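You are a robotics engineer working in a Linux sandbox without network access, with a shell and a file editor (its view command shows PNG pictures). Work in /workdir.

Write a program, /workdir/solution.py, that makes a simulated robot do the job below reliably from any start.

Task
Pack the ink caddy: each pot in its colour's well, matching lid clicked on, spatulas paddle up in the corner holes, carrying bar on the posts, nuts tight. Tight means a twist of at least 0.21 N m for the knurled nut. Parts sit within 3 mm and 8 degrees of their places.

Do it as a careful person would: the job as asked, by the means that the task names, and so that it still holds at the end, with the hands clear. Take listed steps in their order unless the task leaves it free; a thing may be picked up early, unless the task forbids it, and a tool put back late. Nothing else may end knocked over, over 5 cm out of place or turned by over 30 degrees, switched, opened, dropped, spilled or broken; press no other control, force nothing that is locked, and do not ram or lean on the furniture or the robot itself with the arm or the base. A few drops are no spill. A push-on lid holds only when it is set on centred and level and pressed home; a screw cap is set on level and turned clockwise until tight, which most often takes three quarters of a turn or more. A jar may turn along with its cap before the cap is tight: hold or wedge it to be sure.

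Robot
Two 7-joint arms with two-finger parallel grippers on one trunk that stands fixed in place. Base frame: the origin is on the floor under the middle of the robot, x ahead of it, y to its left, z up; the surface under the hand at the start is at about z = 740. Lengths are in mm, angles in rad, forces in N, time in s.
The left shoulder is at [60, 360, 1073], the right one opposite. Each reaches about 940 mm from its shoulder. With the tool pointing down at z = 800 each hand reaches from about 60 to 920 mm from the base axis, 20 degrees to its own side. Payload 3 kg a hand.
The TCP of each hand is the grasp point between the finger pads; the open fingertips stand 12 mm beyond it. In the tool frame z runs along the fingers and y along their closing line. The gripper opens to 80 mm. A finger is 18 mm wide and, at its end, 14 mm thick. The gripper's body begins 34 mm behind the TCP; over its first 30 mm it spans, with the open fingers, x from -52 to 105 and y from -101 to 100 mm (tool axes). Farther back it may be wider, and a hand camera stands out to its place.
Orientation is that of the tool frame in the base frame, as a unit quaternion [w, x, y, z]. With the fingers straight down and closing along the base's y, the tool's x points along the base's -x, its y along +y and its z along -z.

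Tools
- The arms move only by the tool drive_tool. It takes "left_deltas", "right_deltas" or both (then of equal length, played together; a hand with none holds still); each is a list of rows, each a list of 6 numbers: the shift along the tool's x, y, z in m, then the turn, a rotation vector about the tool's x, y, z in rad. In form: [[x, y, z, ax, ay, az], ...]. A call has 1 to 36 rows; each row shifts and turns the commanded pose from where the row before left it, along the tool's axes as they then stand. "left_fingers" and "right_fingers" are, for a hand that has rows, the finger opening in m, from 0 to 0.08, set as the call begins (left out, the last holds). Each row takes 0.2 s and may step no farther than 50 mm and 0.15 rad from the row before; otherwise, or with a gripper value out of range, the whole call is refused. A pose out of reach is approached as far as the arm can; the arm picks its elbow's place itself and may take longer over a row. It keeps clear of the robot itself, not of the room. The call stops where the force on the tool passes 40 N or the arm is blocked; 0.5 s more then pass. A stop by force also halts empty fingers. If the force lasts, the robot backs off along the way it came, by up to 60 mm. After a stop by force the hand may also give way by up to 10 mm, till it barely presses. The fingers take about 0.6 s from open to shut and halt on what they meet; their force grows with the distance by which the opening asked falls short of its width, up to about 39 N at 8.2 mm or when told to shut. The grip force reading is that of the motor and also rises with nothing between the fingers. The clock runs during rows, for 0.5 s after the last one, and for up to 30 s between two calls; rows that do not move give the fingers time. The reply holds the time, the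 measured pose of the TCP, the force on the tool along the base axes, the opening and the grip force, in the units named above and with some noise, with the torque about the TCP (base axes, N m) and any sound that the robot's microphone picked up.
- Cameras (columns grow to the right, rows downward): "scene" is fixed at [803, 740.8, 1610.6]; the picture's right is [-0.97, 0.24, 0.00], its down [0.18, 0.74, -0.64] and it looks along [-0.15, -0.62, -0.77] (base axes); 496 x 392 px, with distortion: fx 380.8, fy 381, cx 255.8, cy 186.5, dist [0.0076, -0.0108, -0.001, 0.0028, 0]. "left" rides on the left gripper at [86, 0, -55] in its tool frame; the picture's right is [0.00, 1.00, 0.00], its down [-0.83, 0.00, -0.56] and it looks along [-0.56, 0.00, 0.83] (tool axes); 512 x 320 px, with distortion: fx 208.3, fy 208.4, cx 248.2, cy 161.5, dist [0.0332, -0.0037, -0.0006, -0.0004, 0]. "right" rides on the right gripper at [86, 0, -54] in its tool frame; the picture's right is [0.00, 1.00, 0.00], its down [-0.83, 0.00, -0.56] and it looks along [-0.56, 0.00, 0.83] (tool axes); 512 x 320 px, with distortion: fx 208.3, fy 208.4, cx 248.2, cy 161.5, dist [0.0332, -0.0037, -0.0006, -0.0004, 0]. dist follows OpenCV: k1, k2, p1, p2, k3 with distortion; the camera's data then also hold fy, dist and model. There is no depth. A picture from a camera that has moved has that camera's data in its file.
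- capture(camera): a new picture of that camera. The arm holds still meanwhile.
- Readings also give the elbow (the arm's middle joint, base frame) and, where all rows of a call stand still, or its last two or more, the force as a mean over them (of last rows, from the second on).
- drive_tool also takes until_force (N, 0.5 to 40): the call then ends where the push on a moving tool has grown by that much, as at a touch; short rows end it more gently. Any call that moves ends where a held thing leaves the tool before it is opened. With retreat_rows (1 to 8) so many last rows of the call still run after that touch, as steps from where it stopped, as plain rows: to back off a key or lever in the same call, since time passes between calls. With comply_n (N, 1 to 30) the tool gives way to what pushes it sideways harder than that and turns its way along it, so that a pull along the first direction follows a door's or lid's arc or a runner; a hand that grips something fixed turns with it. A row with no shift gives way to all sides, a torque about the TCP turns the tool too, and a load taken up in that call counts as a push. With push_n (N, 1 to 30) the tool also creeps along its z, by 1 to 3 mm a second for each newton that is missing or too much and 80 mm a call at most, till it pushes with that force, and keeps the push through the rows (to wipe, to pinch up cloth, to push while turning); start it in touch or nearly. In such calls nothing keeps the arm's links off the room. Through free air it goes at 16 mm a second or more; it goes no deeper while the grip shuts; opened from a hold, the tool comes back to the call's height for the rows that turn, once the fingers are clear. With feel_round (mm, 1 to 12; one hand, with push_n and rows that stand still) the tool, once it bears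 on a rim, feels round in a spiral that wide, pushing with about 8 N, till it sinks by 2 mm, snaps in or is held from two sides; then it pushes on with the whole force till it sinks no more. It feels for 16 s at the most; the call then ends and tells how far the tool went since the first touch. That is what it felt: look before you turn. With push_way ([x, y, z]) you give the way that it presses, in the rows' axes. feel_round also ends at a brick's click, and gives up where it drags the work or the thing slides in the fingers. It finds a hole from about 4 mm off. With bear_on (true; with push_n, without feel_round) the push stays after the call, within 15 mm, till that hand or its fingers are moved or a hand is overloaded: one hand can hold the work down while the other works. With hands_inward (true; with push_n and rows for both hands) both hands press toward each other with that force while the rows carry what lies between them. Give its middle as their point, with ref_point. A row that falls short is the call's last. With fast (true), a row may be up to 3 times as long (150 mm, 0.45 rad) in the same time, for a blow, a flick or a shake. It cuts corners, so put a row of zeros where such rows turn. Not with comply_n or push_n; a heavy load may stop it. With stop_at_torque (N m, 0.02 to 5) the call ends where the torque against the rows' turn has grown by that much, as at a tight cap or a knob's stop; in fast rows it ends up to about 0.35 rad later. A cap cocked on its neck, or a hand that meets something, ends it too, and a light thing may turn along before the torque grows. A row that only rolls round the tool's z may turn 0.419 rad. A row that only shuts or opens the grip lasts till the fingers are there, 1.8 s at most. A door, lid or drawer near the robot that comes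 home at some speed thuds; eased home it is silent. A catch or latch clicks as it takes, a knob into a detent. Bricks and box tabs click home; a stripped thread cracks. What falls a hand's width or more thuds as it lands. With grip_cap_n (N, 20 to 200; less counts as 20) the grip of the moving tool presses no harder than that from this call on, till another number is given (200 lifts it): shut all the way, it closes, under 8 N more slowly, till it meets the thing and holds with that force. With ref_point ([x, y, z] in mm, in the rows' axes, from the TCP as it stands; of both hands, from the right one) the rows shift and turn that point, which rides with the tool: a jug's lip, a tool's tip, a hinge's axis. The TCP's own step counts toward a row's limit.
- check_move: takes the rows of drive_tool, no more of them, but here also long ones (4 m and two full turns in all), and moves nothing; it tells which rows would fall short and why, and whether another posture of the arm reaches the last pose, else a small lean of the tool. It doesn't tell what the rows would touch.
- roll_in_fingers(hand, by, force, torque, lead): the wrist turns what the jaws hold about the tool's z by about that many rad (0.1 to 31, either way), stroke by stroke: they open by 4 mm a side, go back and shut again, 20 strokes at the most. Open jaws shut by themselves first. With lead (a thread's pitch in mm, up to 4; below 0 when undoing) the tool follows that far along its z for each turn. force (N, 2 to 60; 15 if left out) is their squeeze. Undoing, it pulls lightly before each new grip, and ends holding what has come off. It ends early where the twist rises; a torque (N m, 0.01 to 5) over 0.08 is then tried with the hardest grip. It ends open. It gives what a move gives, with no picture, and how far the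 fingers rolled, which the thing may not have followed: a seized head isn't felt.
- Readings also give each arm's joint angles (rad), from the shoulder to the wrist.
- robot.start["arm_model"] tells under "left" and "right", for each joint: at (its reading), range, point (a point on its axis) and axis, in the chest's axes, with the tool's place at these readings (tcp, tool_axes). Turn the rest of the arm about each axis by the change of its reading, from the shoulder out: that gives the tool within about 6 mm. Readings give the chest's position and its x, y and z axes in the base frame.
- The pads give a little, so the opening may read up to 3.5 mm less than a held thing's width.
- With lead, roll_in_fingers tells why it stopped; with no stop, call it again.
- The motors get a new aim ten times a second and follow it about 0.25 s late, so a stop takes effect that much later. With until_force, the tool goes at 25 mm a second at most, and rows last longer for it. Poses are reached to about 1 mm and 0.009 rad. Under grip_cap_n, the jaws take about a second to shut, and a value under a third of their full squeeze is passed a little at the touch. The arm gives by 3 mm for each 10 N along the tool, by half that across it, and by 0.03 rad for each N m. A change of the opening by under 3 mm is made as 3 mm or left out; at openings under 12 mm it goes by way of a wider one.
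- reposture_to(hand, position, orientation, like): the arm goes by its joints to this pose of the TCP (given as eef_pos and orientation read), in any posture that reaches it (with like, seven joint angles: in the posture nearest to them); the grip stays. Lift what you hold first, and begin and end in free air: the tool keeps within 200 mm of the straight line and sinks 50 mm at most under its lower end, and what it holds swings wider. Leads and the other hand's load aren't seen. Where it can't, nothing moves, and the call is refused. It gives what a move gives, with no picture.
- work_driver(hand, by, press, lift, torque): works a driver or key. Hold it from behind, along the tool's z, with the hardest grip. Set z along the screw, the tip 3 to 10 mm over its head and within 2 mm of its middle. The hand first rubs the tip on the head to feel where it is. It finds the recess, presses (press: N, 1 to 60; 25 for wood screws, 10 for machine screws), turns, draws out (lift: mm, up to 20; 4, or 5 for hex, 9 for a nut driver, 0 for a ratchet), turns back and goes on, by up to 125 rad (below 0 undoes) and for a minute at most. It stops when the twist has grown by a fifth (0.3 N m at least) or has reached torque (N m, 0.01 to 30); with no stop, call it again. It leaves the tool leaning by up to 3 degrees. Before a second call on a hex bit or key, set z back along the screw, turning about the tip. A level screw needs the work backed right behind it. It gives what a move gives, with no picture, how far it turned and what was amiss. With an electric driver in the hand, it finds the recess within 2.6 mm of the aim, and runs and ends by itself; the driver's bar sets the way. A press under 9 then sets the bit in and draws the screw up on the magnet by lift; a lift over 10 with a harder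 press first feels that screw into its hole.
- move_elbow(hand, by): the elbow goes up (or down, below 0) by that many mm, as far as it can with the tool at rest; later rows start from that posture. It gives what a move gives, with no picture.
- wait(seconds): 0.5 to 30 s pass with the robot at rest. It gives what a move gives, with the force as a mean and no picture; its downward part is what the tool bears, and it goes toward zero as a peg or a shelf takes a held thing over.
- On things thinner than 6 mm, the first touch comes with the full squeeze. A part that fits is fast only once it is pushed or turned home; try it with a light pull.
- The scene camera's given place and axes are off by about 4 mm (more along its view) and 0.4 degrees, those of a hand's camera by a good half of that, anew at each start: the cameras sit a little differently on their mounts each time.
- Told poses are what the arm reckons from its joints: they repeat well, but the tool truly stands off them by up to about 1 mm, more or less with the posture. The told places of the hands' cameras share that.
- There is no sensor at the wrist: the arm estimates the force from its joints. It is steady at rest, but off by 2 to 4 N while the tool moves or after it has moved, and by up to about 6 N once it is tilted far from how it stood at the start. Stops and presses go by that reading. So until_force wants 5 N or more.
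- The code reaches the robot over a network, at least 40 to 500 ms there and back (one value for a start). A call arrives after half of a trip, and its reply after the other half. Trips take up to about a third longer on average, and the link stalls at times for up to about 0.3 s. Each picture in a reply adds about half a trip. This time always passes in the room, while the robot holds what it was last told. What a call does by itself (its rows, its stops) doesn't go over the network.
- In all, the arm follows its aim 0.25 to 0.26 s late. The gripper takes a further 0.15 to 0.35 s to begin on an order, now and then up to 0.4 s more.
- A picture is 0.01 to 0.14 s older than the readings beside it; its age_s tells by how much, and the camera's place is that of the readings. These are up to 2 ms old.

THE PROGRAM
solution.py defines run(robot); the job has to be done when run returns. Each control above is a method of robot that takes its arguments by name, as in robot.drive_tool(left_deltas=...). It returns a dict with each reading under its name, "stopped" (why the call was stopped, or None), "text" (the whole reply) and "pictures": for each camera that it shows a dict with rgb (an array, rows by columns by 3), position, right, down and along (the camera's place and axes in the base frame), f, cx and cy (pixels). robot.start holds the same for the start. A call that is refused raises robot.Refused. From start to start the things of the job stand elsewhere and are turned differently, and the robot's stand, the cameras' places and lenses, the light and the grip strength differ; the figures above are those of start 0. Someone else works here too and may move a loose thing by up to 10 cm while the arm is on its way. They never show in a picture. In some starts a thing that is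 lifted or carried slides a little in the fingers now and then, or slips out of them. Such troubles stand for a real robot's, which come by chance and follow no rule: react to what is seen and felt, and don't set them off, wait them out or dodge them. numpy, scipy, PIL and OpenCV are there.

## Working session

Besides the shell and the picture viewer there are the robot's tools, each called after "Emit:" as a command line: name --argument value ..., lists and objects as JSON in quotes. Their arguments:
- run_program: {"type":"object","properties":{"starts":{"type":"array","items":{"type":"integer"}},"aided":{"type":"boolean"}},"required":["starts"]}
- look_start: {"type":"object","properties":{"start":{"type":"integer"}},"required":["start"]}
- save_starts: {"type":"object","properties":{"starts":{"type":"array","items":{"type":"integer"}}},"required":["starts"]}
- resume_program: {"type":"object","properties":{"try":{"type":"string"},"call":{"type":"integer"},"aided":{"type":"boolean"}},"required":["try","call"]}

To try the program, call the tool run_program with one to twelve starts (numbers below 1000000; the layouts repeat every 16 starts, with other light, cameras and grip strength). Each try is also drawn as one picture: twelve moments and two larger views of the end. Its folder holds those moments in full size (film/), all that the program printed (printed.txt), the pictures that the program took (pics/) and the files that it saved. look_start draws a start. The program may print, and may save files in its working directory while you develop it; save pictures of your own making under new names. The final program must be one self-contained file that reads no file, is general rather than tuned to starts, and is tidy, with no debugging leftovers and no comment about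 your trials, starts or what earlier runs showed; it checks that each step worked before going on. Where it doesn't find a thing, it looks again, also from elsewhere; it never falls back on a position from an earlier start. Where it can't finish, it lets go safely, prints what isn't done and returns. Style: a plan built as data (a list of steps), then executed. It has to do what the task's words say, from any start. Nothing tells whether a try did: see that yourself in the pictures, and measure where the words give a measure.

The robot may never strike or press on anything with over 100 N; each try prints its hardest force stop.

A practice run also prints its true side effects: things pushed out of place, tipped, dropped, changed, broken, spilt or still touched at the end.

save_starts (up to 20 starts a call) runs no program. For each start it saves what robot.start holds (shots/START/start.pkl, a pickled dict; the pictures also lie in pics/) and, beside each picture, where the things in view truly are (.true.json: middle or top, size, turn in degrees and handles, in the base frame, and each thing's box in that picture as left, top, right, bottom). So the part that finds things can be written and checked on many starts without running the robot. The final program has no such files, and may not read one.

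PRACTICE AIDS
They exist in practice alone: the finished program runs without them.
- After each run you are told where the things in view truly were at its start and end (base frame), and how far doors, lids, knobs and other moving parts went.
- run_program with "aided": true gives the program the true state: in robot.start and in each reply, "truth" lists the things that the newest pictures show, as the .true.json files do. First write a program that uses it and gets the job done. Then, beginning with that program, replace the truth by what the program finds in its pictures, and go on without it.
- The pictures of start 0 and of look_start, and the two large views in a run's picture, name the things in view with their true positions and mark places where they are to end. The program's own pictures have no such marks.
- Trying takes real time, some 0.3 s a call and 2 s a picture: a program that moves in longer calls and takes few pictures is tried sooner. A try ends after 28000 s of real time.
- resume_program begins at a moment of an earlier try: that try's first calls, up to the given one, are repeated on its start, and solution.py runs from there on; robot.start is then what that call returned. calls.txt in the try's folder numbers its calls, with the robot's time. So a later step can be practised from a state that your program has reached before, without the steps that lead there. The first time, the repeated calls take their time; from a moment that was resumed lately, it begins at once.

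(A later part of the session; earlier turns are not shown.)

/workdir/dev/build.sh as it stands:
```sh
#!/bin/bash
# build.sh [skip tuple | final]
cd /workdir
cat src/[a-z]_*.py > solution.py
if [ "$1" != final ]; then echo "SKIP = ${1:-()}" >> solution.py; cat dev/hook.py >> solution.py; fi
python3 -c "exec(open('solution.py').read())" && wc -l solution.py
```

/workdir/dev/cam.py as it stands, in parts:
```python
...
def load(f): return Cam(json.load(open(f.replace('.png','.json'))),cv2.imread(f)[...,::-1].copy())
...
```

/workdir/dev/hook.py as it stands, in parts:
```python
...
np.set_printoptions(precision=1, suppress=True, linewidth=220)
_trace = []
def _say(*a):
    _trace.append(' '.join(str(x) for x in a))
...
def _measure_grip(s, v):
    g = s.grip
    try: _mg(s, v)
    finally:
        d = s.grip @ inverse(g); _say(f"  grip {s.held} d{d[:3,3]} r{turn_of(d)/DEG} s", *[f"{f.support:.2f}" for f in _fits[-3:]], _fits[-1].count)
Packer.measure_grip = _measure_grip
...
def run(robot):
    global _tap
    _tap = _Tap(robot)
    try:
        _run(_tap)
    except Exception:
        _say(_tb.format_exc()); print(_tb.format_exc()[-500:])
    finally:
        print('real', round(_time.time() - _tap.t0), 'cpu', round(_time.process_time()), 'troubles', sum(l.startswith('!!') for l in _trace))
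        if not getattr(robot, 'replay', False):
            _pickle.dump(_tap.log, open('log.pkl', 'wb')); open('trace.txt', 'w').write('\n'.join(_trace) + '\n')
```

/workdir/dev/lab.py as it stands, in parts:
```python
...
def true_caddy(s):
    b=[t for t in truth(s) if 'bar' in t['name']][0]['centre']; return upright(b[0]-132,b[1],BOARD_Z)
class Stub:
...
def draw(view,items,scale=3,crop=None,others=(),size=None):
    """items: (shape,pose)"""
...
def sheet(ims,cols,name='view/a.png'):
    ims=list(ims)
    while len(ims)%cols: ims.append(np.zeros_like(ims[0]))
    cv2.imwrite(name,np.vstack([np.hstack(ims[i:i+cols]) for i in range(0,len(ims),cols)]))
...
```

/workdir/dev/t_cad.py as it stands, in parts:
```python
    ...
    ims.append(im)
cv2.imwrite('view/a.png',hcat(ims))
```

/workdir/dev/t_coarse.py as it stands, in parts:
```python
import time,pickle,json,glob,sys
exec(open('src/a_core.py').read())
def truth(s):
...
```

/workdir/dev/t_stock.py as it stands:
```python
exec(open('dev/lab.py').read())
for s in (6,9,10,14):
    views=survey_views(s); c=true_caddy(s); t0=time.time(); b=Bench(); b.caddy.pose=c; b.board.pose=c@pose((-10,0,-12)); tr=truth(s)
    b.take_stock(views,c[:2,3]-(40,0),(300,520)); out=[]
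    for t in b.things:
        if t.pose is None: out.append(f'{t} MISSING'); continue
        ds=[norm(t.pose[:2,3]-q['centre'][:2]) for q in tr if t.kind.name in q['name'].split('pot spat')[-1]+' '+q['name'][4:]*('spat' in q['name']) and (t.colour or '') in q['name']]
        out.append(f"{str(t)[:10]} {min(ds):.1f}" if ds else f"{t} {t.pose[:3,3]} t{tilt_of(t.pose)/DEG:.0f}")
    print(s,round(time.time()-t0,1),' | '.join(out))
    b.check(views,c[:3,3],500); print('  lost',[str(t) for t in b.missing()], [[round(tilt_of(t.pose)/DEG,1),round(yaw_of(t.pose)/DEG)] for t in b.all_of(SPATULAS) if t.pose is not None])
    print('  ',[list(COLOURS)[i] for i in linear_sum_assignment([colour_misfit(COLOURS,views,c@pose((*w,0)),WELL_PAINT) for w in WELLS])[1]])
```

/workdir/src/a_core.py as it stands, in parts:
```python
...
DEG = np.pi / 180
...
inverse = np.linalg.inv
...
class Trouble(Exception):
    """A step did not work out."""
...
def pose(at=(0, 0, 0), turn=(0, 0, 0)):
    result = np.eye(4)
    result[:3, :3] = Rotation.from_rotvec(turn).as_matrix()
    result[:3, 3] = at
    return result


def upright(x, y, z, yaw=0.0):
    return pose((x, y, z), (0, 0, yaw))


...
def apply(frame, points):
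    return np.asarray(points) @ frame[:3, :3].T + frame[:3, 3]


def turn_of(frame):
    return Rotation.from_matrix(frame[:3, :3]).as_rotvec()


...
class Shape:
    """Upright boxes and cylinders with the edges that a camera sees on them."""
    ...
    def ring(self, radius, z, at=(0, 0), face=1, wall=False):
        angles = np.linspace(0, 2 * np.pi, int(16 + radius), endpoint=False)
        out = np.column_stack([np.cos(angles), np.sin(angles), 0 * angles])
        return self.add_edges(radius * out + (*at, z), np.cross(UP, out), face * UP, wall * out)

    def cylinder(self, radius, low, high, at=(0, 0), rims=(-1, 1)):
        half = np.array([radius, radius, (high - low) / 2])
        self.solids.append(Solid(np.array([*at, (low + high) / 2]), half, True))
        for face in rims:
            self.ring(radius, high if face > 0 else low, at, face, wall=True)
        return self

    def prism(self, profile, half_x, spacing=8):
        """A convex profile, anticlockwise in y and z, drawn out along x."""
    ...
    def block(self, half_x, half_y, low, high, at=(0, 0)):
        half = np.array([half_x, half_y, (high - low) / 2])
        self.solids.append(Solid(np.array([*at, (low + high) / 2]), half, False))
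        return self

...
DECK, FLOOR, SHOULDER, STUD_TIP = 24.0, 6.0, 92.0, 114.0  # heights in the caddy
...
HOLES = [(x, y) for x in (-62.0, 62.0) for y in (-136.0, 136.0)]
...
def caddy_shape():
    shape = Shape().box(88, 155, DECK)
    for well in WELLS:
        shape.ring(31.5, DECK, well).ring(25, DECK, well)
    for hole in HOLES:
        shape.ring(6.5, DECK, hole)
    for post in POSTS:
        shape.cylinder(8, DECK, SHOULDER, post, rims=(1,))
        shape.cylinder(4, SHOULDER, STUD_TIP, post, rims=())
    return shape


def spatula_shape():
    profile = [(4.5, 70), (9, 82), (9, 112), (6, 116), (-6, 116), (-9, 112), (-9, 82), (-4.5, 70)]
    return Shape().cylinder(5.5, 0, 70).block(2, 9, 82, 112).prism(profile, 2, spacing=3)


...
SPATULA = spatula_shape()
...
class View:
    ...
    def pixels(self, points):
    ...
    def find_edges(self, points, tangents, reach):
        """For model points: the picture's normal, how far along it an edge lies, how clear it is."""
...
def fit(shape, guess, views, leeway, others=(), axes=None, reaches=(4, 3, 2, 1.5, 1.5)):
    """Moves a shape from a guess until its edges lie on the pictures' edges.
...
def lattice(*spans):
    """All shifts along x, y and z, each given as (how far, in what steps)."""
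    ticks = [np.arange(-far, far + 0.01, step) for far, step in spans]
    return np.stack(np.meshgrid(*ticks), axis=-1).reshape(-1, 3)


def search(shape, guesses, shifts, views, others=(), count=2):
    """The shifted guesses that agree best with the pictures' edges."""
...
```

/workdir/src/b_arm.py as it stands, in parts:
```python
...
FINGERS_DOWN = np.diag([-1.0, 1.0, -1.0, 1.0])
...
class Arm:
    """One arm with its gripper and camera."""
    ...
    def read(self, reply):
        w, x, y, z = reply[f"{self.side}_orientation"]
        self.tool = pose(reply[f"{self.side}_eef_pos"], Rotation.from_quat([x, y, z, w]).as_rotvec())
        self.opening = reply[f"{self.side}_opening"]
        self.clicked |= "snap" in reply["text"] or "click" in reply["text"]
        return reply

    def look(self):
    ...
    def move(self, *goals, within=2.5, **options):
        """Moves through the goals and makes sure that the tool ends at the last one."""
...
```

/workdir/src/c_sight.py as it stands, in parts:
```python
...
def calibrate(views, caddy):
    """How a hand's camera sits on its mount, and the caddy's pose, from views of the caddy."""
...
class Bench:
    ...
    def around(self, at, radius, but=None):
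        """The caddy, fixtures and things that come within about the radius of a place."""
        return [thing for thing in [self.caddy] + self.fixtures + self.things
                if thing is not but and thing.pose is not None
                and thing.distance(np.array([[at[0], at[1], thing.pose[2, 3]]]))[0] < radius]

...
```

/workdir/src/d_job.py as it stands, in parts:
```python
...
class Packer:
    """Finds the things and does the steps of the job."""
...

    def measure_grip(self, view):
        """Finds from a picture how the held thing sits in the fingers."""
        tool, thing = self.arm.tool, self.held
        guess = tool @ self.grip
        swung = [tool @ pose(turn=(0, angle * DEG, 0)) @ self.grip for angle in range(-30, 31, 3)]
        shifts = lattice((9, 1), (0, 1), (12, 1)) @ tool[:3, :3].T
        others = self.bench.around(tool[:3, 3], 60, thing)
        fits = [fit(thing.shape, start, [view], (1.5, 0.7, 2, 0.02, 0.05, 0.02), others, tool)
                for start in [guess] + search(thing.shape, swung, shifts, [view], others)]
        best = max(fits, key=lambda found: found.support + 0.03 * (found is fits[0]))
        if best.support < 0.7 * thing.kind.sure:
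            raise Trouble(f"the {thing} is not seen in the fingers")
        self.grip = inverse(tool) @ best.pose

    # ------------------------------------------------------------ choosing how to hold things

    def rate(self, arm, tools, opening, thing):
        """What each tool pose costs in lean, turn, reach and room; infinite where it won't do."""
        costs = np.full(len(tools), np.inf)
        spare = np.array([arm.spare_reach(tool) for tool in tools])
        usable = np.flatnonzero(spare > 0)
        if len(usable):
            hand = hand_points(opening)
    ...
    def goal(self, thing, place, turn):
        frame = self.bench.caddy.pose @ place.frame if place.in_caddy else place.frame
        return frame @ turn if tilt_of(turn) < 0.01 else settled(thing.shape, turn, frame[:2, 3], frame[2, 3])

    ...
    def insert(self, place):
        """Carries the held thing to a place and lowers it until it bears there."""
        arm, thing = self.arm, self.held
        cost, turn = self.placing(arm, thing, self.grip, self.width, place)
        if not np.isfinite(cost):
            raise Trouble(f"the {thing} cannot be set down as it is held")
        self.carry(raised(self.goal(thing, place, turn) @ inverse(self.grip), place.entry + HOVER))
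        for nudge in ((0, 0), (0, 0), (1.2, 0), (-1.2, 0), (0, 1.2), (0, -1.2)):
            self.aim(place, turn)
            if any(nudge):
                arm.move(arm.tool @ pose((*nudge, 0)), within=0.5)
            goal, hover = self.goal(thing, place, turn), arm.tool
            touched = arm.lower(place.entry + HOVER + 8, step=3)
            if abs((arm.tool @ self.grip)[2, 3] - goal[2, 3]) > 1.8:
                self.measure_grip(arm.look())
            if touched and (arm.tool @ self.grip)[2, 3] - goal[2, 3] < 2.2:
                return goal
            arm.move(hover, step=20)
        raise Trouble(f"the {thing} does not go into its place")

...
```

```bash
cd /workdir && ls -la runs/009_start*/ | head -60; cat runs/009_start8/printed.txt; du -sh runs/*; ls runs/009_start8/pics | wc -l; ls runs/009_start8/pics | head; df -h . | tail -1
```

```text
runs/009_start2/:
total 1532
drwxr-xr-x  4 agent agent    4096 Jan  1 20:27 .
drwxr-xr-x 16 agent agent    4096 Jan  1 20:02 ..
-rw-r--r--  1 agent agent   20785 Jan  1  1970 calls.txt
drwxr-xr-x  2 agent agent    4096 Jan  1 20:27 film
-rw-r--r--  1 agent agent 1430569 Jan  1  1970 film.png
drwxr-xr-x  2 agent agent   20480 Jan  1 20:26 pics
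-rw-r--r--  1 agent agent     200 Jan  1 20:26 printed.txt
-rw-r--r--  1 agent agent   69673 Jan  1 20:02 solution.py

runs/009_start3/:
total 1432
drwxr-xr-x  4 agent agent    4096 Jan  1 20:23 .
drwxr-xr-x 16 agent agent    4096 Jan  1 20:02 ..
-rw-r--r--  1 agent agent   17990 Jan  1  1970 calls.txt
drwxr-xr-x  2 agent agent    4096 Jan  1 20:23 film
-rw-r--r--  1 agent agent 1334971 Jan  1  1970 film.png
drwxr-xr-x  2 agent agent   20480 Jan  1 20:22 pics
-rw-r--r--  1 agent agent      97 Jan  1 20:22 printed.txt
-rw-r--r--  1 agent agent   69673 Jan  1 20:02 solution.py

runs/009_start6/:
total 1380
drwxr-xr-x  4 agent agent    4096 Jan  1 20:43 .
drwxr-xr-x 16 agent agent    4096 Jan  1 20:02 ..
-rw-r--r--  1 agent agent   33591 Jan  1  1970 calls.txt
drwxr-xr-x  2 agent agent    4096 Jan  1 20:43 film
-rw-r--r--  1 agent agent 1244401 Jan  1  1970 film.png
drwxr-xr-x  2 agent agent   36864 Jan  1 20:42 pics
-rw-r--r--  1 agent agent     187 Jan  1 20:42 printed.txt
-rw-r--r--  1 agent agent   69673 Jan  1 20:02 solution.py

runs/009_start8/:
total 1240
drwxr-xr-x  4 agent agent    4096 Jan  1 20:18 .
drwxr-xr-x 16 agent agent    4096 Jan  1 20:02 ..
-rw-r--r--  1 agent agent   14308 Jan  1  1970 calls.txt
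drwxr-xr-x  2 agent agent    4096 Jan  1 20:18 film
-rw-r--r--  1 agent agent 1147756 Jan  1  1970 film.png
drwxr-xr-x  2 agent agent   12288 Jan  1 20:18 pics
-rw-r--r--  1 agent agent      48 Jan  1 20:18 printed.txt
-rw-r--r--  1 agent agent   69673 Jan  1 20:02 solution.py
The caddy is packed.
real 951 cpu 49 troubles 7
792K	runs/002_start1
13M	runs/003_start0
42M	runs/004_start6
25M	runs/005_start6
21M	runs/006_start6
4.2M	runs/007_start6
17M	runs/008_start10
17M	runs/008_start14
17M	runs/008_start6
17M	runs/008_start9
54M	runs/009_start2
45M	runs/009_start3
87M	runs/009_start6
36M	runs/009_start8
314
000_left.json
000_left.png
000_right.json
000_right.png
000_scene.json
000_scene.png
004_right.json
004_right.png
007_right.json
007_right.png
/dev/vda        252G  1.8G   80G   3% /
```

```bash
cd /workdir && python3 - <<'E'
p='dev/hook.py'; s=open(p).read()
s=s.replace('''        if not getattr(robot, 'replay', False):
            _pickle.dump(_tap.log, open('log.pkl', 'wb')); open('trace.txt', 'w').write('\\n'.join(_trace) + '\\n')''','''        if not REPLAY:
            open('trace.txt', 'w').write('\\n'.join(_trace) + '\\n')
            slim = [(n, kw, {**r, 'pictures': {c: {k: v for k, v in p.items() if k != 'rgb'} for c, p in r.get('pictures', {}).items()}}) for n, kw, r in _tap.log]
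            _pickle.dump(slim, open('log.pkl', 'wb'))''')
s=s.replace("_trace = []\n","_trace = []; REPLAY = False\n",1)
open(p,'w').write(s)
E
tail -8 dev/hook.py | cut -c1-150; cat runs/009_start8/pics/004_right.json | cut -c1-600; echo
cat > dev/pics.py <<'E'
import sys,glob,cv2,numpy as np
"""pics.py run scale cols from to [crop x0 y0 x1 y1] -> view/a.png"""
run,sc,cols=sys.argv[1],float(sys.argv[2]),int(sys.argv[3]); idx=set(eval(sys.argv[4])); crop=eval(sys.argv[5]) if len(sys.argv)>5 else (0,0,512,320)
ims=[]
for i,f in sorted((int(f.split('/')[-1].split('_')[0]),f) for f in glob.glob(f'runs/{run}/pics/*.png')):
    if i in idx and 'scene' not in f:
        im=cv2.imread(f)[crop[1]:crop[3],crop[0]:crop[2]]; im=cv2.resize(im,None,fx=sc,fy=sc,interpolation=cv2.INTER_CUBIC if sc>1 else cv2.INTER_AREA)
        cv2.putText(im,f.split('/')[-1][:-4][:-3 if 'left' in f else -4],(4,14),0,0.5,(0,255,255),1); ims.append(im)
while len(ims)%cols: ims.append(np.zeros_like(ims[0]))
cv2.imwrite('view/a.png',np.vstack([np.hstack(ims[i:i+cols]) for i in range(0,len(ims),cols)])); print(len(ims))
E
python3 dev/pics.py 009_start8 0.6 5 "range(470,650)"
```

```text
    except Exception:
        _say(_tb.format_exc()); print(_tb.format_exc()[-500:])
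    finally:
        print('real', round(_time.time() - _tap.t0), 'cpu', round(_time.process_time()), 'troubles', sum(l.startswith('!!') for l in _trace))
        if not REPLAY:
            open('trace.txt', 'w').write('\n'.join(_trace) + '\n')
            slim = [(n, kw, {**r, 'pictures': {c: {k: v for k, v in p.items() if k != 'rgb'} for c, p in r.get('pictures', {}).items()}}) for n, kw, r
            _pickle.dump(slim, open('log.pkl', 'wb'))
{"position": [610.0, 95.6, 1029.0], "right": [0.8372, 0.5469, -0.0038], "down": [0.4835, -0.7366, 0.4727], "along": [0.2557, -0.3976, -0.8812], "f": 208.3, "cx": 248.2, "cy": 161.5, "fy": 208.4, "dist": [0.0332, -0.0037, -0.0006, -0.0004, 0], "model": "radial", "age_s": 0.03}

45
```

View /workdir/view/a.png

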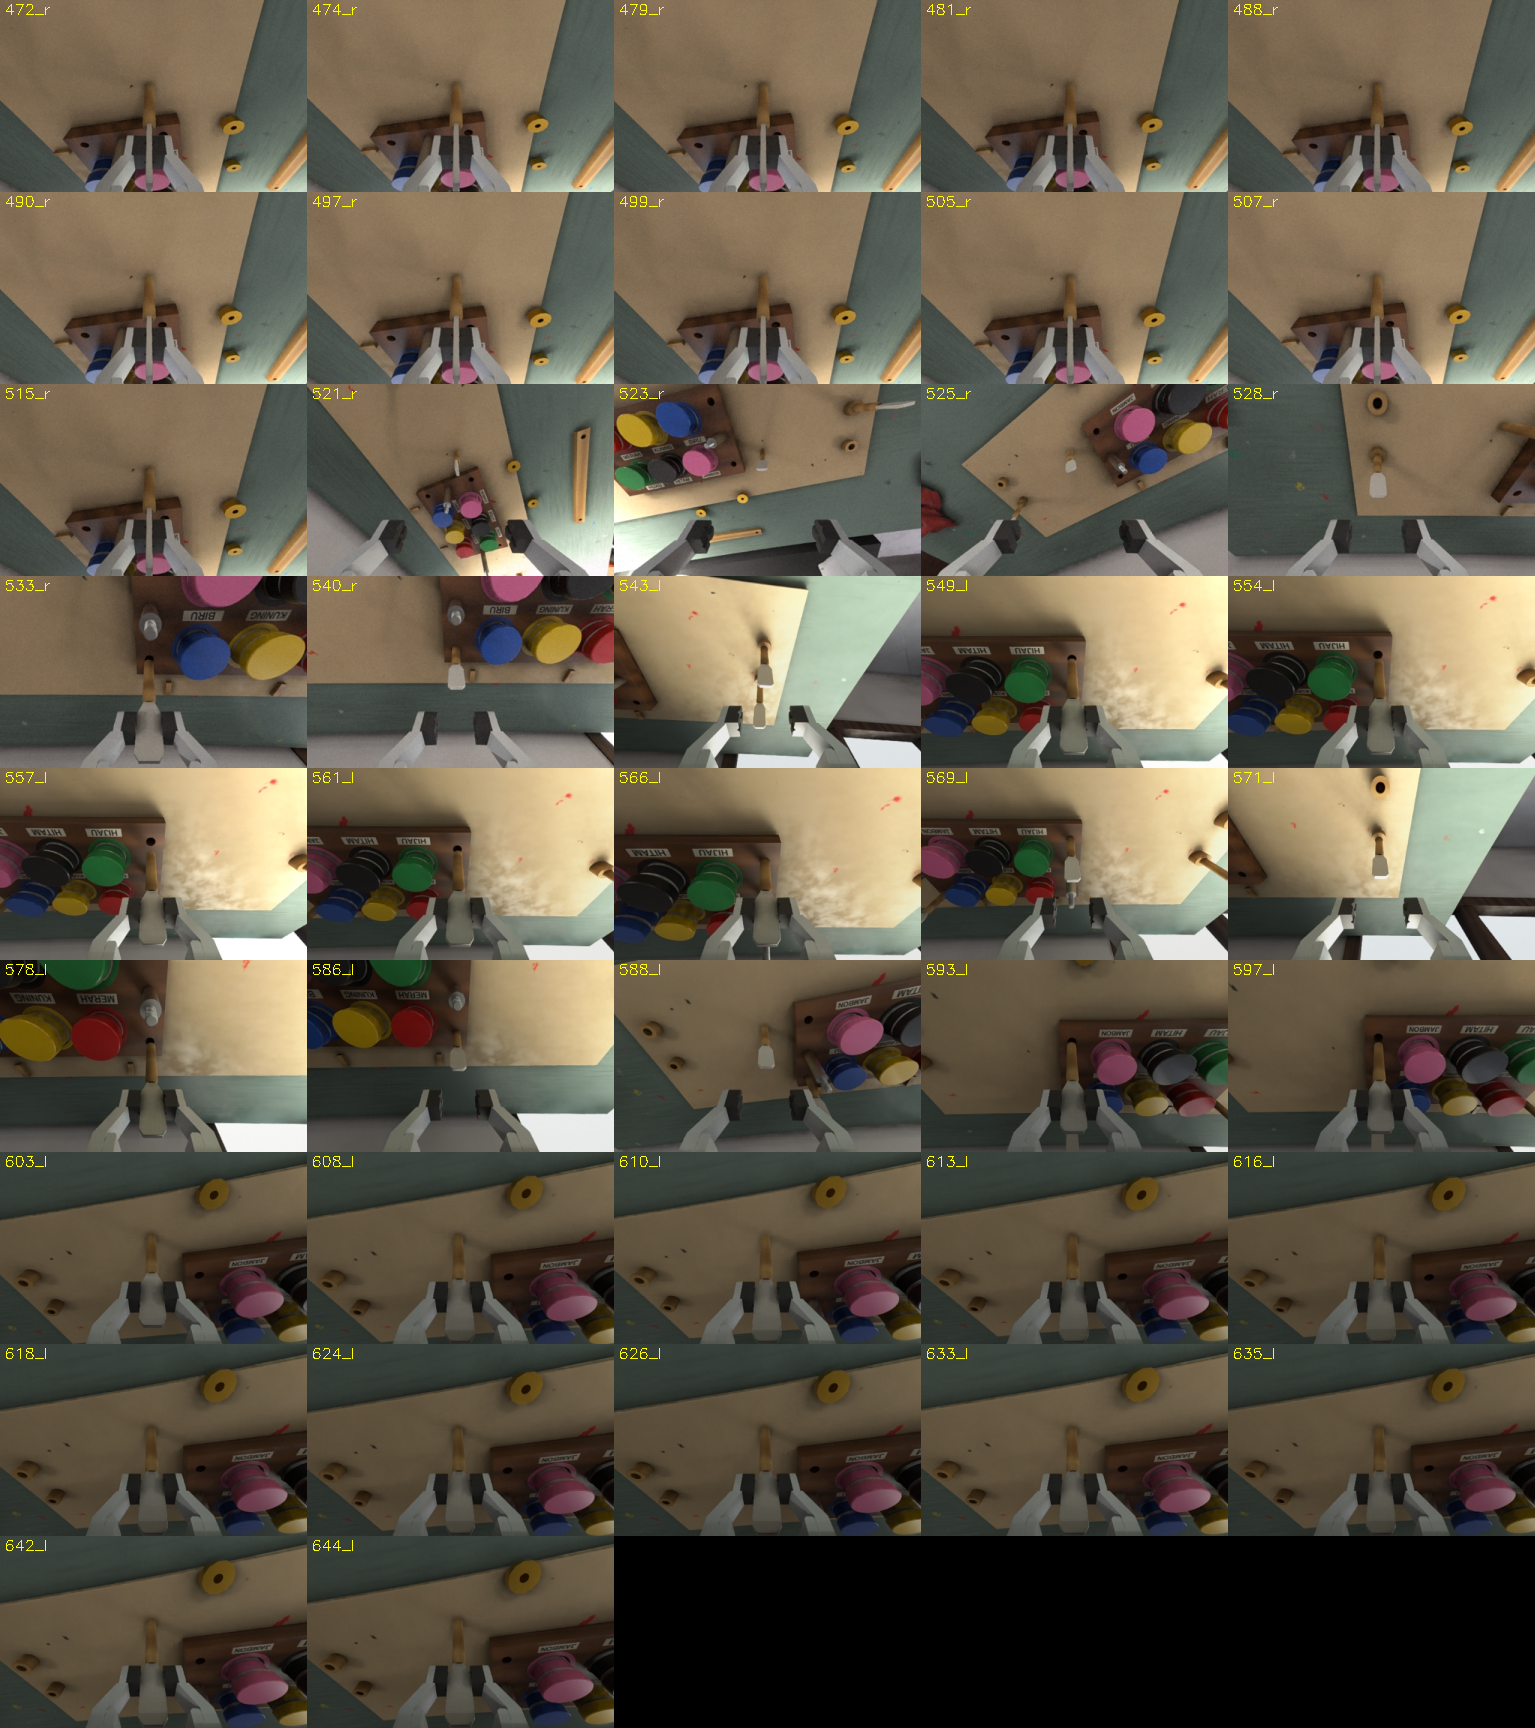

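```bash
cd /workdir && cat >> dev/lab.py <<'E'
def pic(run,i,cam):
    f=f'runs/{run}/pics/{i:03d}_{cam}'; d=json.load(open(f+'.json')); d['rgb']=cv2.imread(f+'.png')[...,::-1]; return d
def raw_views(run,s):
    """views from the pics folder alone, with mounts calibrated anew"""
    start=pickle.load(open(f'shots/{s%16}/start.pkl','rb')); st=Stub(start); arms={h:Arm(st,h) for h in('left','right')}
    fs=sorted((int(os.path.basename(f).split('_')[0]),f.split('_')[-1][:-4]) for f in glob.glob(f'runs/{run}/pics/*.png') if 'scene' not in f)
    fs=[f for f in fs if f[0]]
    def get(i,opening=80):
        h=dict(fs)[i]; a=arms[h]; a.opening=opening; st.next={'pictures':{h:pic(run,i,h)}}; v=a.look(); v.i=i; v.side=h; v.tool=a.tool; return v
    cad={}
    for h,a in arms.items():
        a.mount,cad[h]=calibrate([get(i) for i,c in [f for f in fs if f[1]==h][:4]],true_caddy(s))
    return get,fs,cad
E
cat > dev/t_sp.py <<'E'
exec(open('dev/lab.py').read())
get,fs,cad=raw_views('009_start8',8); ims=[]
for i,o in ((533,18),(549,18),(554,18),(578,18),(593,18),(597,18),(603,18),(472,4)):
    v=get(i,o); g=FINGERS_DOWN@upright(0,0,-96,0 if o>9 else np.pi/2)
    ims.append(draw(v,[(SPATULA,v.tool@g)],crop=(apply(v.tool,(0,0,22)),52),size=390))
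sheet(ims,4)
E
python3 dev/t_sp.py
```

```text
(no output)
```

View /workdir/view/a.png

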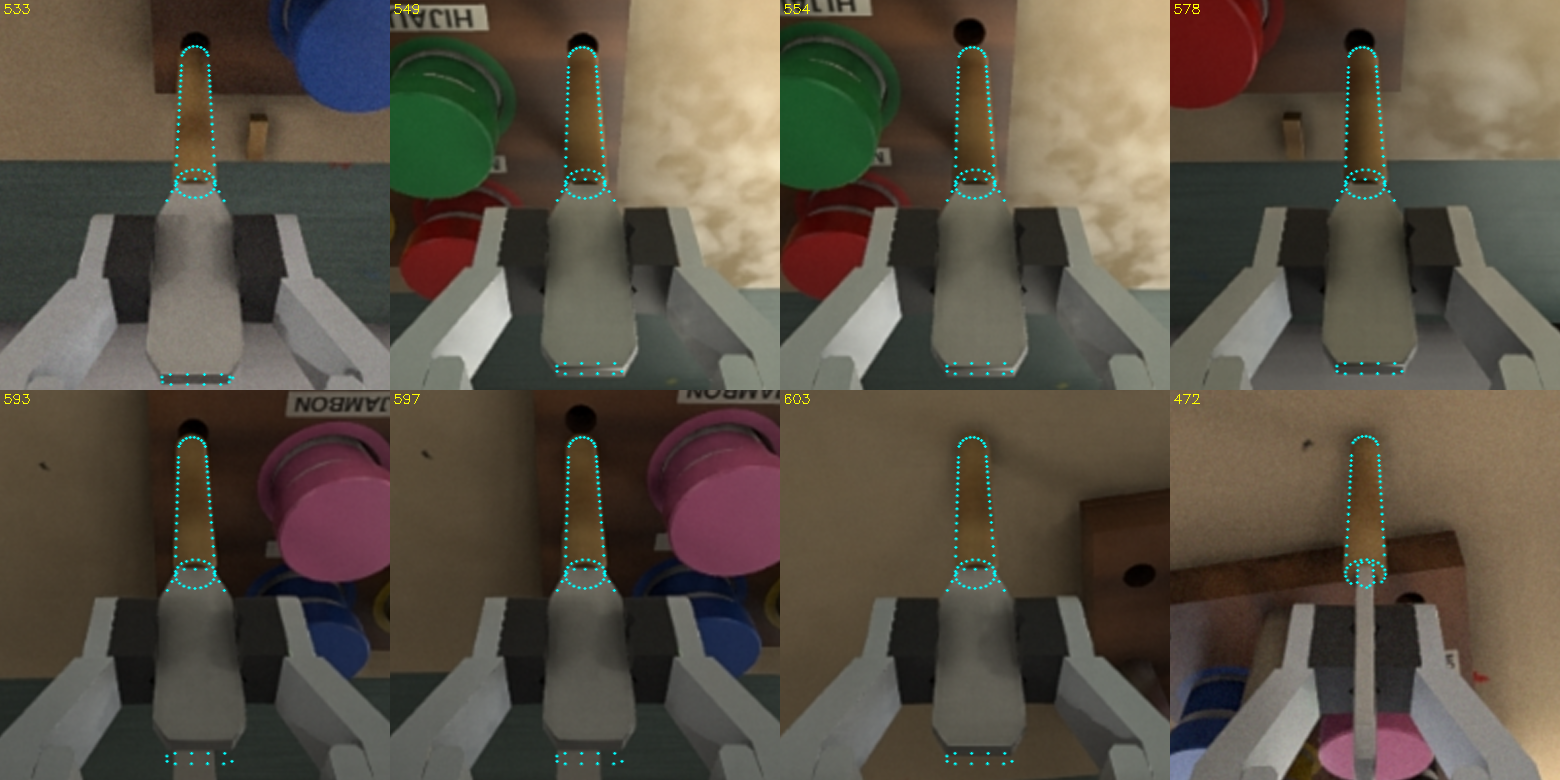

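```bash
cd /workdir && cat > dev/t_sp.py <<'E'
exec(open('dev/lab.py').read())
np.set_printoptions(precision=1)
get,fs,cad=raw_views('009_start8',8); ims=[]
p=Packer(Stub(pickle.load(open('shots/8/start.pkl','rb')))); p.bench.caddy.pose=cad['left']
for i,o in ((533,18),(549,18),(554,18),(557,18),(561,18),(578,18),(593,18),(597,18),(603,18),(608,18),(472,4),(474,4)):
    v=get(i,o); g=FINGERS_DOWN@upright(0,0,-96,0 if o>9 else np.pi/2); tool=v.tool
    f=fit(SPATULA,tool@g,[v],(1.5,.7,2,.02,.05,.02),(),tool); d=inverse(tool)@f.pose
    swung = [tool @ pose(turn=(0, angle * DEG, 0)) @ g for angle in range(-30, 31, 3)]
    alt=[fit(SPATULA,s,[v],(1.5,.7,2,.02,.05,.02),(),tool) for s in search(SPATULA,swung,lattice((9, 1), (0, 1), (12, 1)) @ tool[:3, :3].T,[v])]
    print(i,tool[:3,3],[(round(f.support,2),f.count,(inverse(tool)@f.pose)[:3,3].round(1).tolist(),round(turn_of(inverse(tool)@f.pose@inverse(g))[1]/DEG,1)) for f in [f]+alt],'hole',min((apply(inverse(tool)@cad[v.side],(*h,24)) for h in HOLES),key=norm))
E
python3 dev/t_sp.py | sed 's/np.float64//g'
```

```text
533 [715.  -75.7 883.8] [((0.45), 84, [0.0, -1.3, 96.0], (0.0)), ((0.47), 83, [7.9, -0.5, 93.0], (-0.1)), ((0.45), 85, [7.0, -0.5, 95.0], (2.3))] hole [ -0.5   0.1 107.8]
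549 [590.4 195.1 881.4] [((0.48), 84, [0.7, -0.3, 95.6], (0.4)), ((0.52), 82, [8.3, 0.2, 91.9], (-0.1)), ((0.46), 84, [-2.8, -0.2, 96.1], (-0.7))] hole [  2.   -0.5 105.4]
554 [598.6 196.8 878.8] [((0.44), 84, [-0.6, -0.4, 95.5], (-0.3)), ((0.45), 87, [-0.6, -0.3, 98.5], (3.6)), ((0.45), 84, [-3.5, -0.3, 96.0], (-1.1))] hole [  9.1  -1.7 102.9]
557 [593.6 195.9 882.9] [((0.46), 84, [0.4, -0.5, 95.6], (0.2)), ((0.44), 84, [-1.4, -0.4, 99.0], (-2.8)), ((0.43), 82, [2.3, -0.6, 91.7], (0.1))] hole [ 15.7  -0.4 105.9]
561 [585.2 196.2 885.7] [((0.47), 84, [0.7, -0.5, 95.6], (0.4)), ((0.49), 82, [9.6, -0.1, 93.4], (2.6)), ((0.52), 82, [10.3, -0.3, 91.8], (0.8))] hole [  2.   -0.8 109.7]
578 [712.7 197.  882.9] [((0.5), 83, [0.3, -0.5, 96.0], (0.3)), ((0.44), 82, [-4.4, -0.5, 94.2], (-3.9)), ((0.46), 85, [-2.8, -0.5, 96.9], (-0.3))] hole [  2.8  -1.  106.9]
593 [590.7 -76.3 884.9] [((0.42), 83, [1.2, 0.3, 96.3], (0.4)), ((0.52), 84, [8.9, -0.5, 94.0], (-0.1)), ((0.4), 87, [-1.8, 0.8, 101.7], (2.9))] hole [  0.2  -0.5 108.9]
597 [598.  -75.3 881.2] [((0.39), 83, [0.9, 0.4, 96.4], (0.4)), ((0.44), 83, [4.1, -0.2, 90.5], (0.0)), ((0.5), 79, [5.7, -0.6, 87.2], (-1.9))] hole [  8.5  -1.  105.2]
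603 [ 534.3 -138.3  849. ] [((0.32), 84, [0.2, -0.1, 95.4], (-0.0)), ((0.39), 80, [7.0, 0.2, 88.1], (-0.2)), ((0.33), 81, [-4.3, -0.2, 93.7], (-5.2))] hole [-47.3  69.9  71. ]
608 [ 534.6 -138.6  841.9] [((0.3), 84, [1.8, 0.0, 95.7], (0.9)), ((0.4), 80, [8.7, 0.5, 87.7], (0.8)), ((0.33), 80, [4.0, -0.0, 91.6], (6.5))] hole [-44.8  70.4  65. ]
472 [ 599.4 -145.6  848.2] [((0.43), 64, [1.4, -0.5, 95.0], (1.0)), ((0.43), 73, [5.0, -0.0, 90.1], (-2.4)), ((0.44), 73, [3.0, -0.4, 94.0], (0.0))] hole [-67.3  21.2  71.5]
474 [ 597.1 -144.9  852.2] [((0.42), 70, [1.3, -0.7, 95.8], (0.7)), ((0.43), 63, [3.2, -0.5, 91.7], (0.2)), ((0.44), 70, [4.1, -0.3, 89.9], (-2.9))] hole [-67.2  18.6  75.5]
```

```bash
cd /workdir && cat > dev/t_sp2.py <<'E'
exec(open('dev/lab.py').read())
get,fs,cad=raw_views('009_start8',8); ims=[]
for i,o in ((533,18),(578,18),(472,4)):
    v=get(i,o); v.free[:]=1; v.rgb=np.clip(v.rgb*1.6,0,255); g=FINGERS_DOWN@upright(0,0,-96,0 if o>9 else np.pi/2)
    ims.append(draw(v,[],crop=(apply(v.tool,(0,0,2)),26),size=450))
for i,o in ((533,18),(578,18),(472,4)):
    v=get(i,o); v.free[:]=1; v.rgb=np.clip(v.rgb*1.6,0,255); g=FINGERS_DOWN@upright(0,0,-96,0 if o>9 else np.pi/2)
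    ims.append(draw(v,[(SPATULA,v.tool@g)],crop=(apply(v.tool,(0,0,2)),26),size=450))
sheet(ims,3)
E
python3 dev/t_sp2.py
```

```text
(no output)
```

View /workdir/view/a.png

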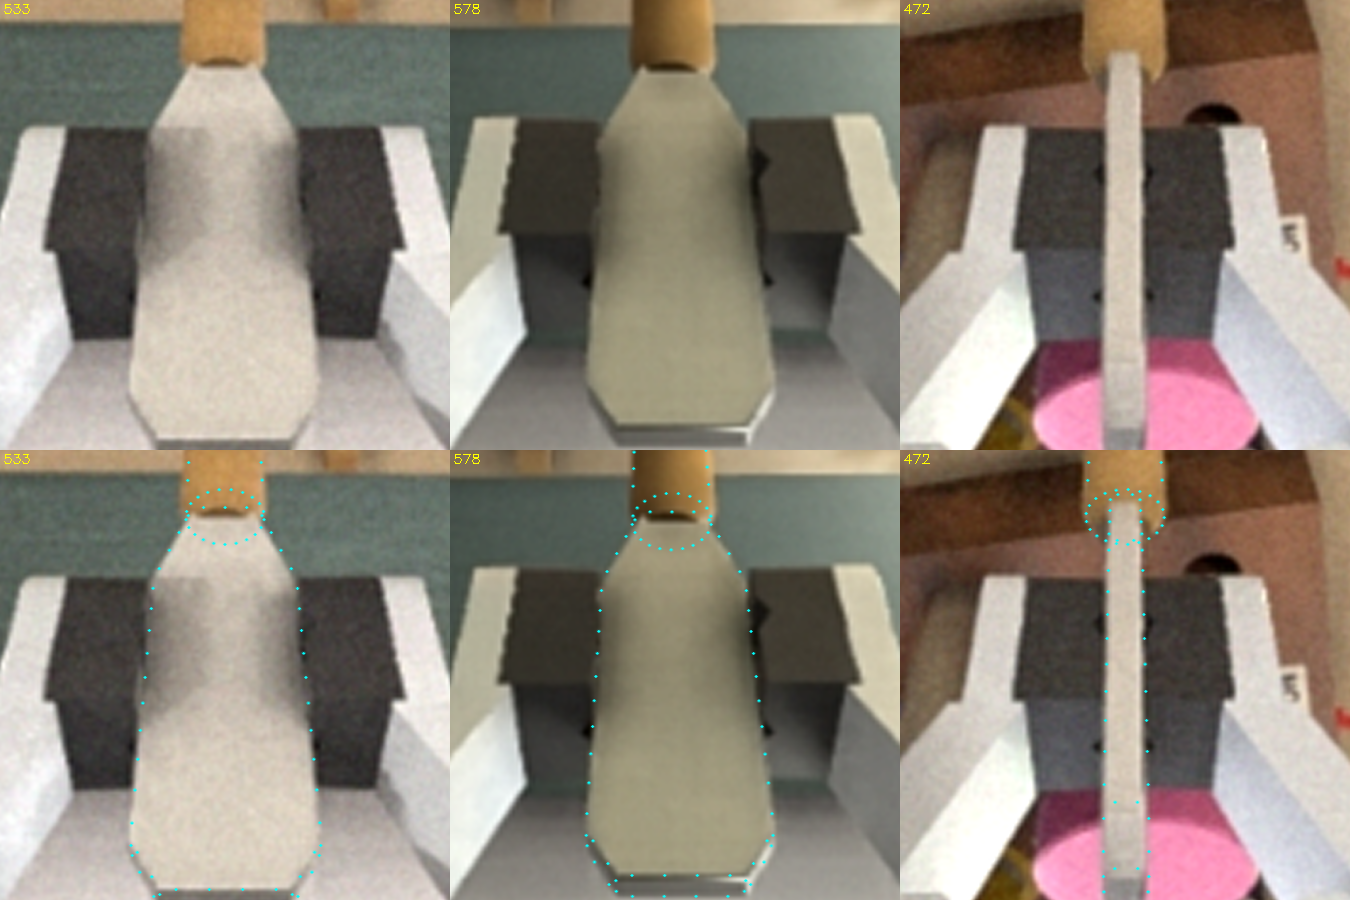

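```bash
cd /workdir && cat > dev/t_sp3.py <<'E'
exec(open('dev/lab.py').read())
get,fs,cad=raw_views('009_start8',8); ims=[]
zs=[2,4,7,10,15,20,30,40,50,58,62,65,68]
print(zs)
for i,o in ((533,18),(549,18),(554,18),(557,18),(578,18),(593,18),(597,18)):
    v=get(i,o); v.free[:]=1; fr=v.tool@FINGERS_DOWN@upright(0,0,-96); out=[]
    for z in zs:
        w=0
        for sgn in (1,-1):
            P=apply(fr,[(0,sgn*5.8,z)]); n,off,c=v.find_edges(P,fr[:3,2][None],2); d=((v.pixels(apply(fr,[(0,sgn*6.8,z)]))-v.pixels(P))*n).sum(); w+=5.8+off[0]/d
        out.append(w/2)
    print(i,np.array(out))
for i in (554,557,597):
    v=get(i,18); v.rgb=np.clip(v.rgb*2.2,0,255); ims.append(draw(v,[],crop=(apply(v.tool,(0,0,90)),20),size=400))
sheet(ims,3)
E
python3 dev/t_sp3.py
```

```text
[2, 4, 7, 10, 15, 20, 30, 40, 50, 58, 62, 65, 68]
533 [6.41 6.43 6.29 6.2  6.14 6.18 5.93 5.8  5.94 6.07 6.08 6.2  6.16]
549 [5.55 5.55 5.52 5.54 5.52 5.35 6.05 5.71 5.66 5.55 5.67 5.67 6.01]
554 [5.54 5.55 5.54 5.5  5.49 5.37 6.09 6.2  5.64 5.39 5.95 6.03 6.43]
557 [5.52 5.55 5.54 5.52 5.46 5.35 6.22 5.7  6.17 5.54 5.74 5.77 6.04]
578 [6.22 6.2  6.18 6.17 5.45 6.15 6.08 5.64 5.65 5.53 6.06 6.14 5.97]
593 [6.17 6.2  6.28 6.29 6.26 6.17 6.19 6.01 6.01 6.19 6.21 6.16 5.5 ]
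597 [6.2  6.21 6.26 6.31 6.28 6.18 6.2  6.06 6.16 6.42 6.4  6.33 6.1 ]
```

View /workdir/view/a.png

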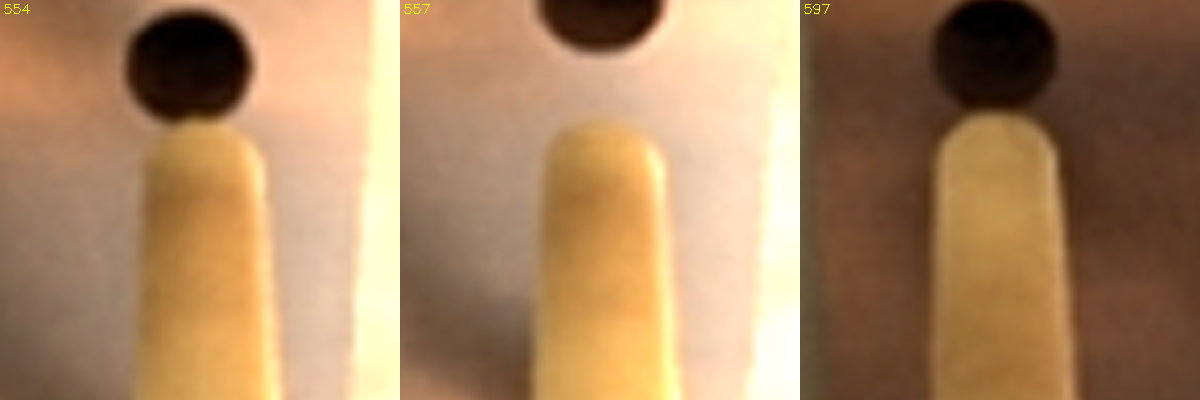

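```bash
cd /workdir && python3 - <<'E'
p='src/a_core.py'; s=open(p).read()
s=s.replace('''    return Shape().cylinder(5.5, 0, 70).block(2, 9, 82, 112).prism(profile, 2, spacing=3)''','''    handle = Shape().cylinder(6, 1, 68, rims=(-1,))
    return handle.block(2, 4.5, 68, 116).block(2, 9, 82, 112).prism(profile, 2, spacing=2)''')
s=s.replace("shape.ring(6.5, DECK, hole)","shape.ring(6.8, DECK, hole)")
open(p,'w').write(s)
p='src/d_job.py'; s=open(p).read()
a=s.index("    def measure_grip"); b=s.index("    # ------------------------------------------------------------ choosing")
s=s[:a]+'''    def measure_grip(self, view):
        """Finds from a picture how the held thing sits in the fingers, and whether it has slid."""
        tool, thing = self.arm.tool, self.held
        others = self.bench.around(tool[:3, 3], 60, thing)
        still = fit(thing.shape, tool @ self.grip, [view], (0.5, 0.5, 0.5, 0.01, 0.015, 0.02), others, tool)
        swung = [tool @ pose(turn=(0, angle * DEG, 0)) @ self.grip for angle in range(-30, 31, 3)]
        shifts = lattice((6, 1), (0, 1), (12, 1)) @ tool[:3, :3].T
        slid = [fit(thing.shape, start, [view], (1, 0.5, 1.5, 0.01, 0.04, 0.02), others, tool)
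                for start in search(thing.shape, swung, shifts, [view], others, count=3)]
        best = max([still] + slid, key=lambda found: found.support + 0.08 * (found is still))
        if best.support < 0.7 * thing.kind.sure:
            raise Trouble(f"the {thing} is not seen in the fingers")
        self.grip = inverse(tool) @ best.pose

'''+s[b:]
a=s.index("            if abs((arm.tool @ self.grip)[2, 3] - goal[2, 3]) > 1.8:"); b=s.index("            arm.move(hover, step=20)\n        raise")
s=s[:a]+'''            if touched and not place.in_caddy and (arm.tool @ self.grip)[2, 3] < goal[2, 3] + 8:
                return goal
            if abs((arm.tool @ self.grip)[2, 3] - goal[2, 3]) > 1.8:
                self.measure_grip(arm.look())
            if touched and (arm.tool @ self.grip)[2, 3] - goal[2, 3] < 2.2:
                return goal
'''+s[b:]
open(p,'w').write(s)
p='dev/hook.py'; s=open(p).read()
s=s.replace('''d = s.grip @ inverse(g); _say(f"  grip {s.held} d{d[:3,3]} r{turn_of(d)/DEG} s", *[f"{f.support:.2f}" for f in _fits[-3:]], _fits[-1].count)''','''d = s.grip @ inverse(g); _say(f"  grip {s.held} d{d[:3,3]} r{turn_of(d)/DEG} foot{s.grip[:3,3]} s", *[f"{f.support:.2f}" for f in _fits[-4:]], _fits[-1].count)''')
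open(p,'w').write(s)
E
cat > dev/t_sp.py <<'E'
exec(open('dev/lab.py').read())
np.set_printoptions(precision=1)
get,fs,cad=raw_views('009_start8',8); ims=[]
for i,o in ((533,18),(549,18),(554,18),(557,18),(561,18),(578,18),(593,18),(597,18),(603,18),(608,18),(472,4),(474,4)):
    v=get(i,o); g=FINGERS_DOWN@upright(0,0,-96,0 if o>9 else np.pi/2); tool=v.tool
    f=fit(SPATULA,tool@g,[v],(0.5, 0.5, 0.5, 0.01, 0.015, 0.02),(),tool); d=inverse(tool)@f.pose
    swung = [tool @ pose(turn=(0, angle * DEG, 0)) @ g for angle in range(-30, 31, 3)]
    alt=[fit(SPATULA,s,[v],(1, 0.5, 1.5, 0.01, 0.04, 0.02),(),tool) for s in search(SPATULA,swung,lattice((6, 1), (0, 1), (12, 1)) @ tool[:3, :3].T,[v],count=3)]
    print(i,[(round(f.support,2),(inverse(tool)@f.pose)[:3,3].round(1).tolist(),round(turn_of(inverse(tool)@f.pose@inverse(g))[1]/DEG,1)) for f in [f]+alt])
E
python3 dev/t_sp.py | sed 's/np.float64//g; s/[(),]//g'; python3 dev/t_stock.py 2>&1 | cut -c1-250 | tail -12
```

```text
533 [0.63 [0.0 -0.5 96.0] 0.1 0.58 [-0.8 -0.6 98.0] 2.4 0.63 [0.0 -0.5 96.1] 0.2 0.55 [5.7 -0.5 97.6] 6.0]
549 [0.62 [0.6 0.4 95.6] 0.5 0.57 [-5.1 -0.3 94.9] -3.1 0.59 [0.2 0.4 96.8] 1.7 0.57 [6.6 0.3 95.9] 6.2]
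554 [0.61 [0.5 0.4 95.6] 0.4 0.57 [-5.0 -0.4 95.0] -2.9 0.57 [0.2 0.4 96.7] 1.7 0.49 [-6.6 -0.2 92.9] -5.8]
557 [0.57 [0.4 0.3 95.7] 0.3 0.49 [-4.7 -0.3 99.4] 0.7 0.5 [-1.2 -0.4 98.8] 3.0 0.54 [-5.0 -0.4 95.0] -3.0]
561 [0.61 [0.6 0.3 95.6] 0.5 0.56 [-4.9 -0.4 95.0] -2.9 0.59 [0.3 0.2 96.8] 1.8 0.55 [-0.3 -0.0 98.2] 3.3]
578 [0.63 [0.5 0.2 96.0] 0.3 0.63 [0.5 0.2 96.0] 0.4 0.55 [-6.5 -0.1 93.9] -5.1 0.56 [-5.3 -0.2 95.9] -2.7]
593 [0.66 [1.1 -0.2 96.4] 0.4 0.73 [-0.1 -0.2 98.8] 0.5 0.59 [5.6 -0.2 101.6] 6.8 0.62 [-1.0 -0.2 100.9] 2.3]
597 [0.67 [1.0 -0.2 96.4] 0.4 0.72 [-0.2 -0.2 98.7] 0.4 0.57 [-1.3 -0.2 101.3] 2.7 0.63 [1.1 -0.3 96.0] -1.8]
603 [0.43 [1.1 0.4 95.7] 0.7 0.55 [1.7 0.5 98.8] 2.7 0.54 [-1.6 0.4 98.1] 0.1 0.51 [-4.5 0.4 93.2] -5.7]
608 [0.37 [1.0 0.7 95.9] 0.5 0.54 [7.2 0.7 90.6] 6.7 0.49 [5.1 0.6 88.8] 2.6 0.54 [1.4 0.6 88.5] 0.3]
472 [0.5 [0.7 0.1 96.0] 0.4 0.56 [1.3 0.1 96.2] 2.5 0.5 [3.5 0.1 93.5] 5.7 0.52 [3.5 0.2 91.0] -0.2]
474 [0.48 [0.7 -0.1 96.0] 0.4 0.56 [0.9 -0.1 97.1] 2.8 0.51 [4.0 -0.1 97.7] 5.9 0.55 [-8.2 -0.4 91.0] -8.5]
6 13.8 red pot 0.4 | yellow pot 0.5 | blue pot 0.6 | green pot 0.9 | black pot 0.6 | pink pot 0.7 | red lid 0.8 | yellow lid 1.3 | blue lid 1.1 | green lid 0.8 | black lid 1.1 | pink lid [ 711.69 -213.98  751.8 ] t0 | carrying b 1.8 | nut [435.15 -32
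  lost [] [[np.float64(0.0), 0], [np.float64(0.5), -1], [np.float64(0.7), -1], [np.float64(0.2), 1]]
   ['pink', 'black', 'green', 'blue', 'yellow', 'red']
9 14.2 red pot 0.5 | yellow pot 0.8 | blue pot 0.4 | green pot 0.4 | black pot 0.4 | pink pot 0.6 | red lid 1.5 | yellow lid 1.0 | blue lid 1.5 | green lid 1.3 | black lid 1.4 | pink lid [ 775.68 -212.73  751.61] t0 | carrying b 1.4 | nut [ 465.12 -1
  lost [] [[np.float64(0.3), 1], [np.float64(0.1), 0], [np.float64(0.1), -2], [np.float64(0.2), 1]]
   ['pink', 'black', 'green', 'blue', 'yellow', 'red']
10 13.1 red pot 0.4 | yellow pot 0.3 | blue pot 0.1 | green pot 0.3 | black pot 0.3 | pink pot 0.7 | red lid 2.1 | yellow lid 2.2 | blue lid 2.3 | green lid 2.1 | black lid 2.2 | pink lid [835.18 -71.14 751.82] t0 | carrying b 0.7 | nut [513.17  36.6
  lost [] [[np.float64(0.5), 0], [np.float64(0.5), -1], [np.float64(0.2), -1], [np.float64(0.6), 0]]
   ['pink', 'black', 'green', 'blue', 'yellow', 'red']
14 13.7 red pot 0.9 | yellow pot 0.5 | blue pot 0.5 | green pot 0.9 | black pot 0.7 | pink pot 0.4 | red lid 1.8 | yellow lid 2.1 | blue lid 2.3 | green lid 1.4 | black lid 1.9 | pink lid [761.49 -63.16 751.76] t0 | carrying b 1.0 | nut [518.37  46.6
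  lost [] [[np.float64(0.1), -1], [np.float64(0.1), -1], [np.float64(0.4), 1], [np.float64(0.9), -1]]
   ['pink', 'black', 'green', 'blue', 'yellow', 'red']
```

```bash
cd /workdir && dev/build.sh "()"
```

```text
1435 solution.py
```

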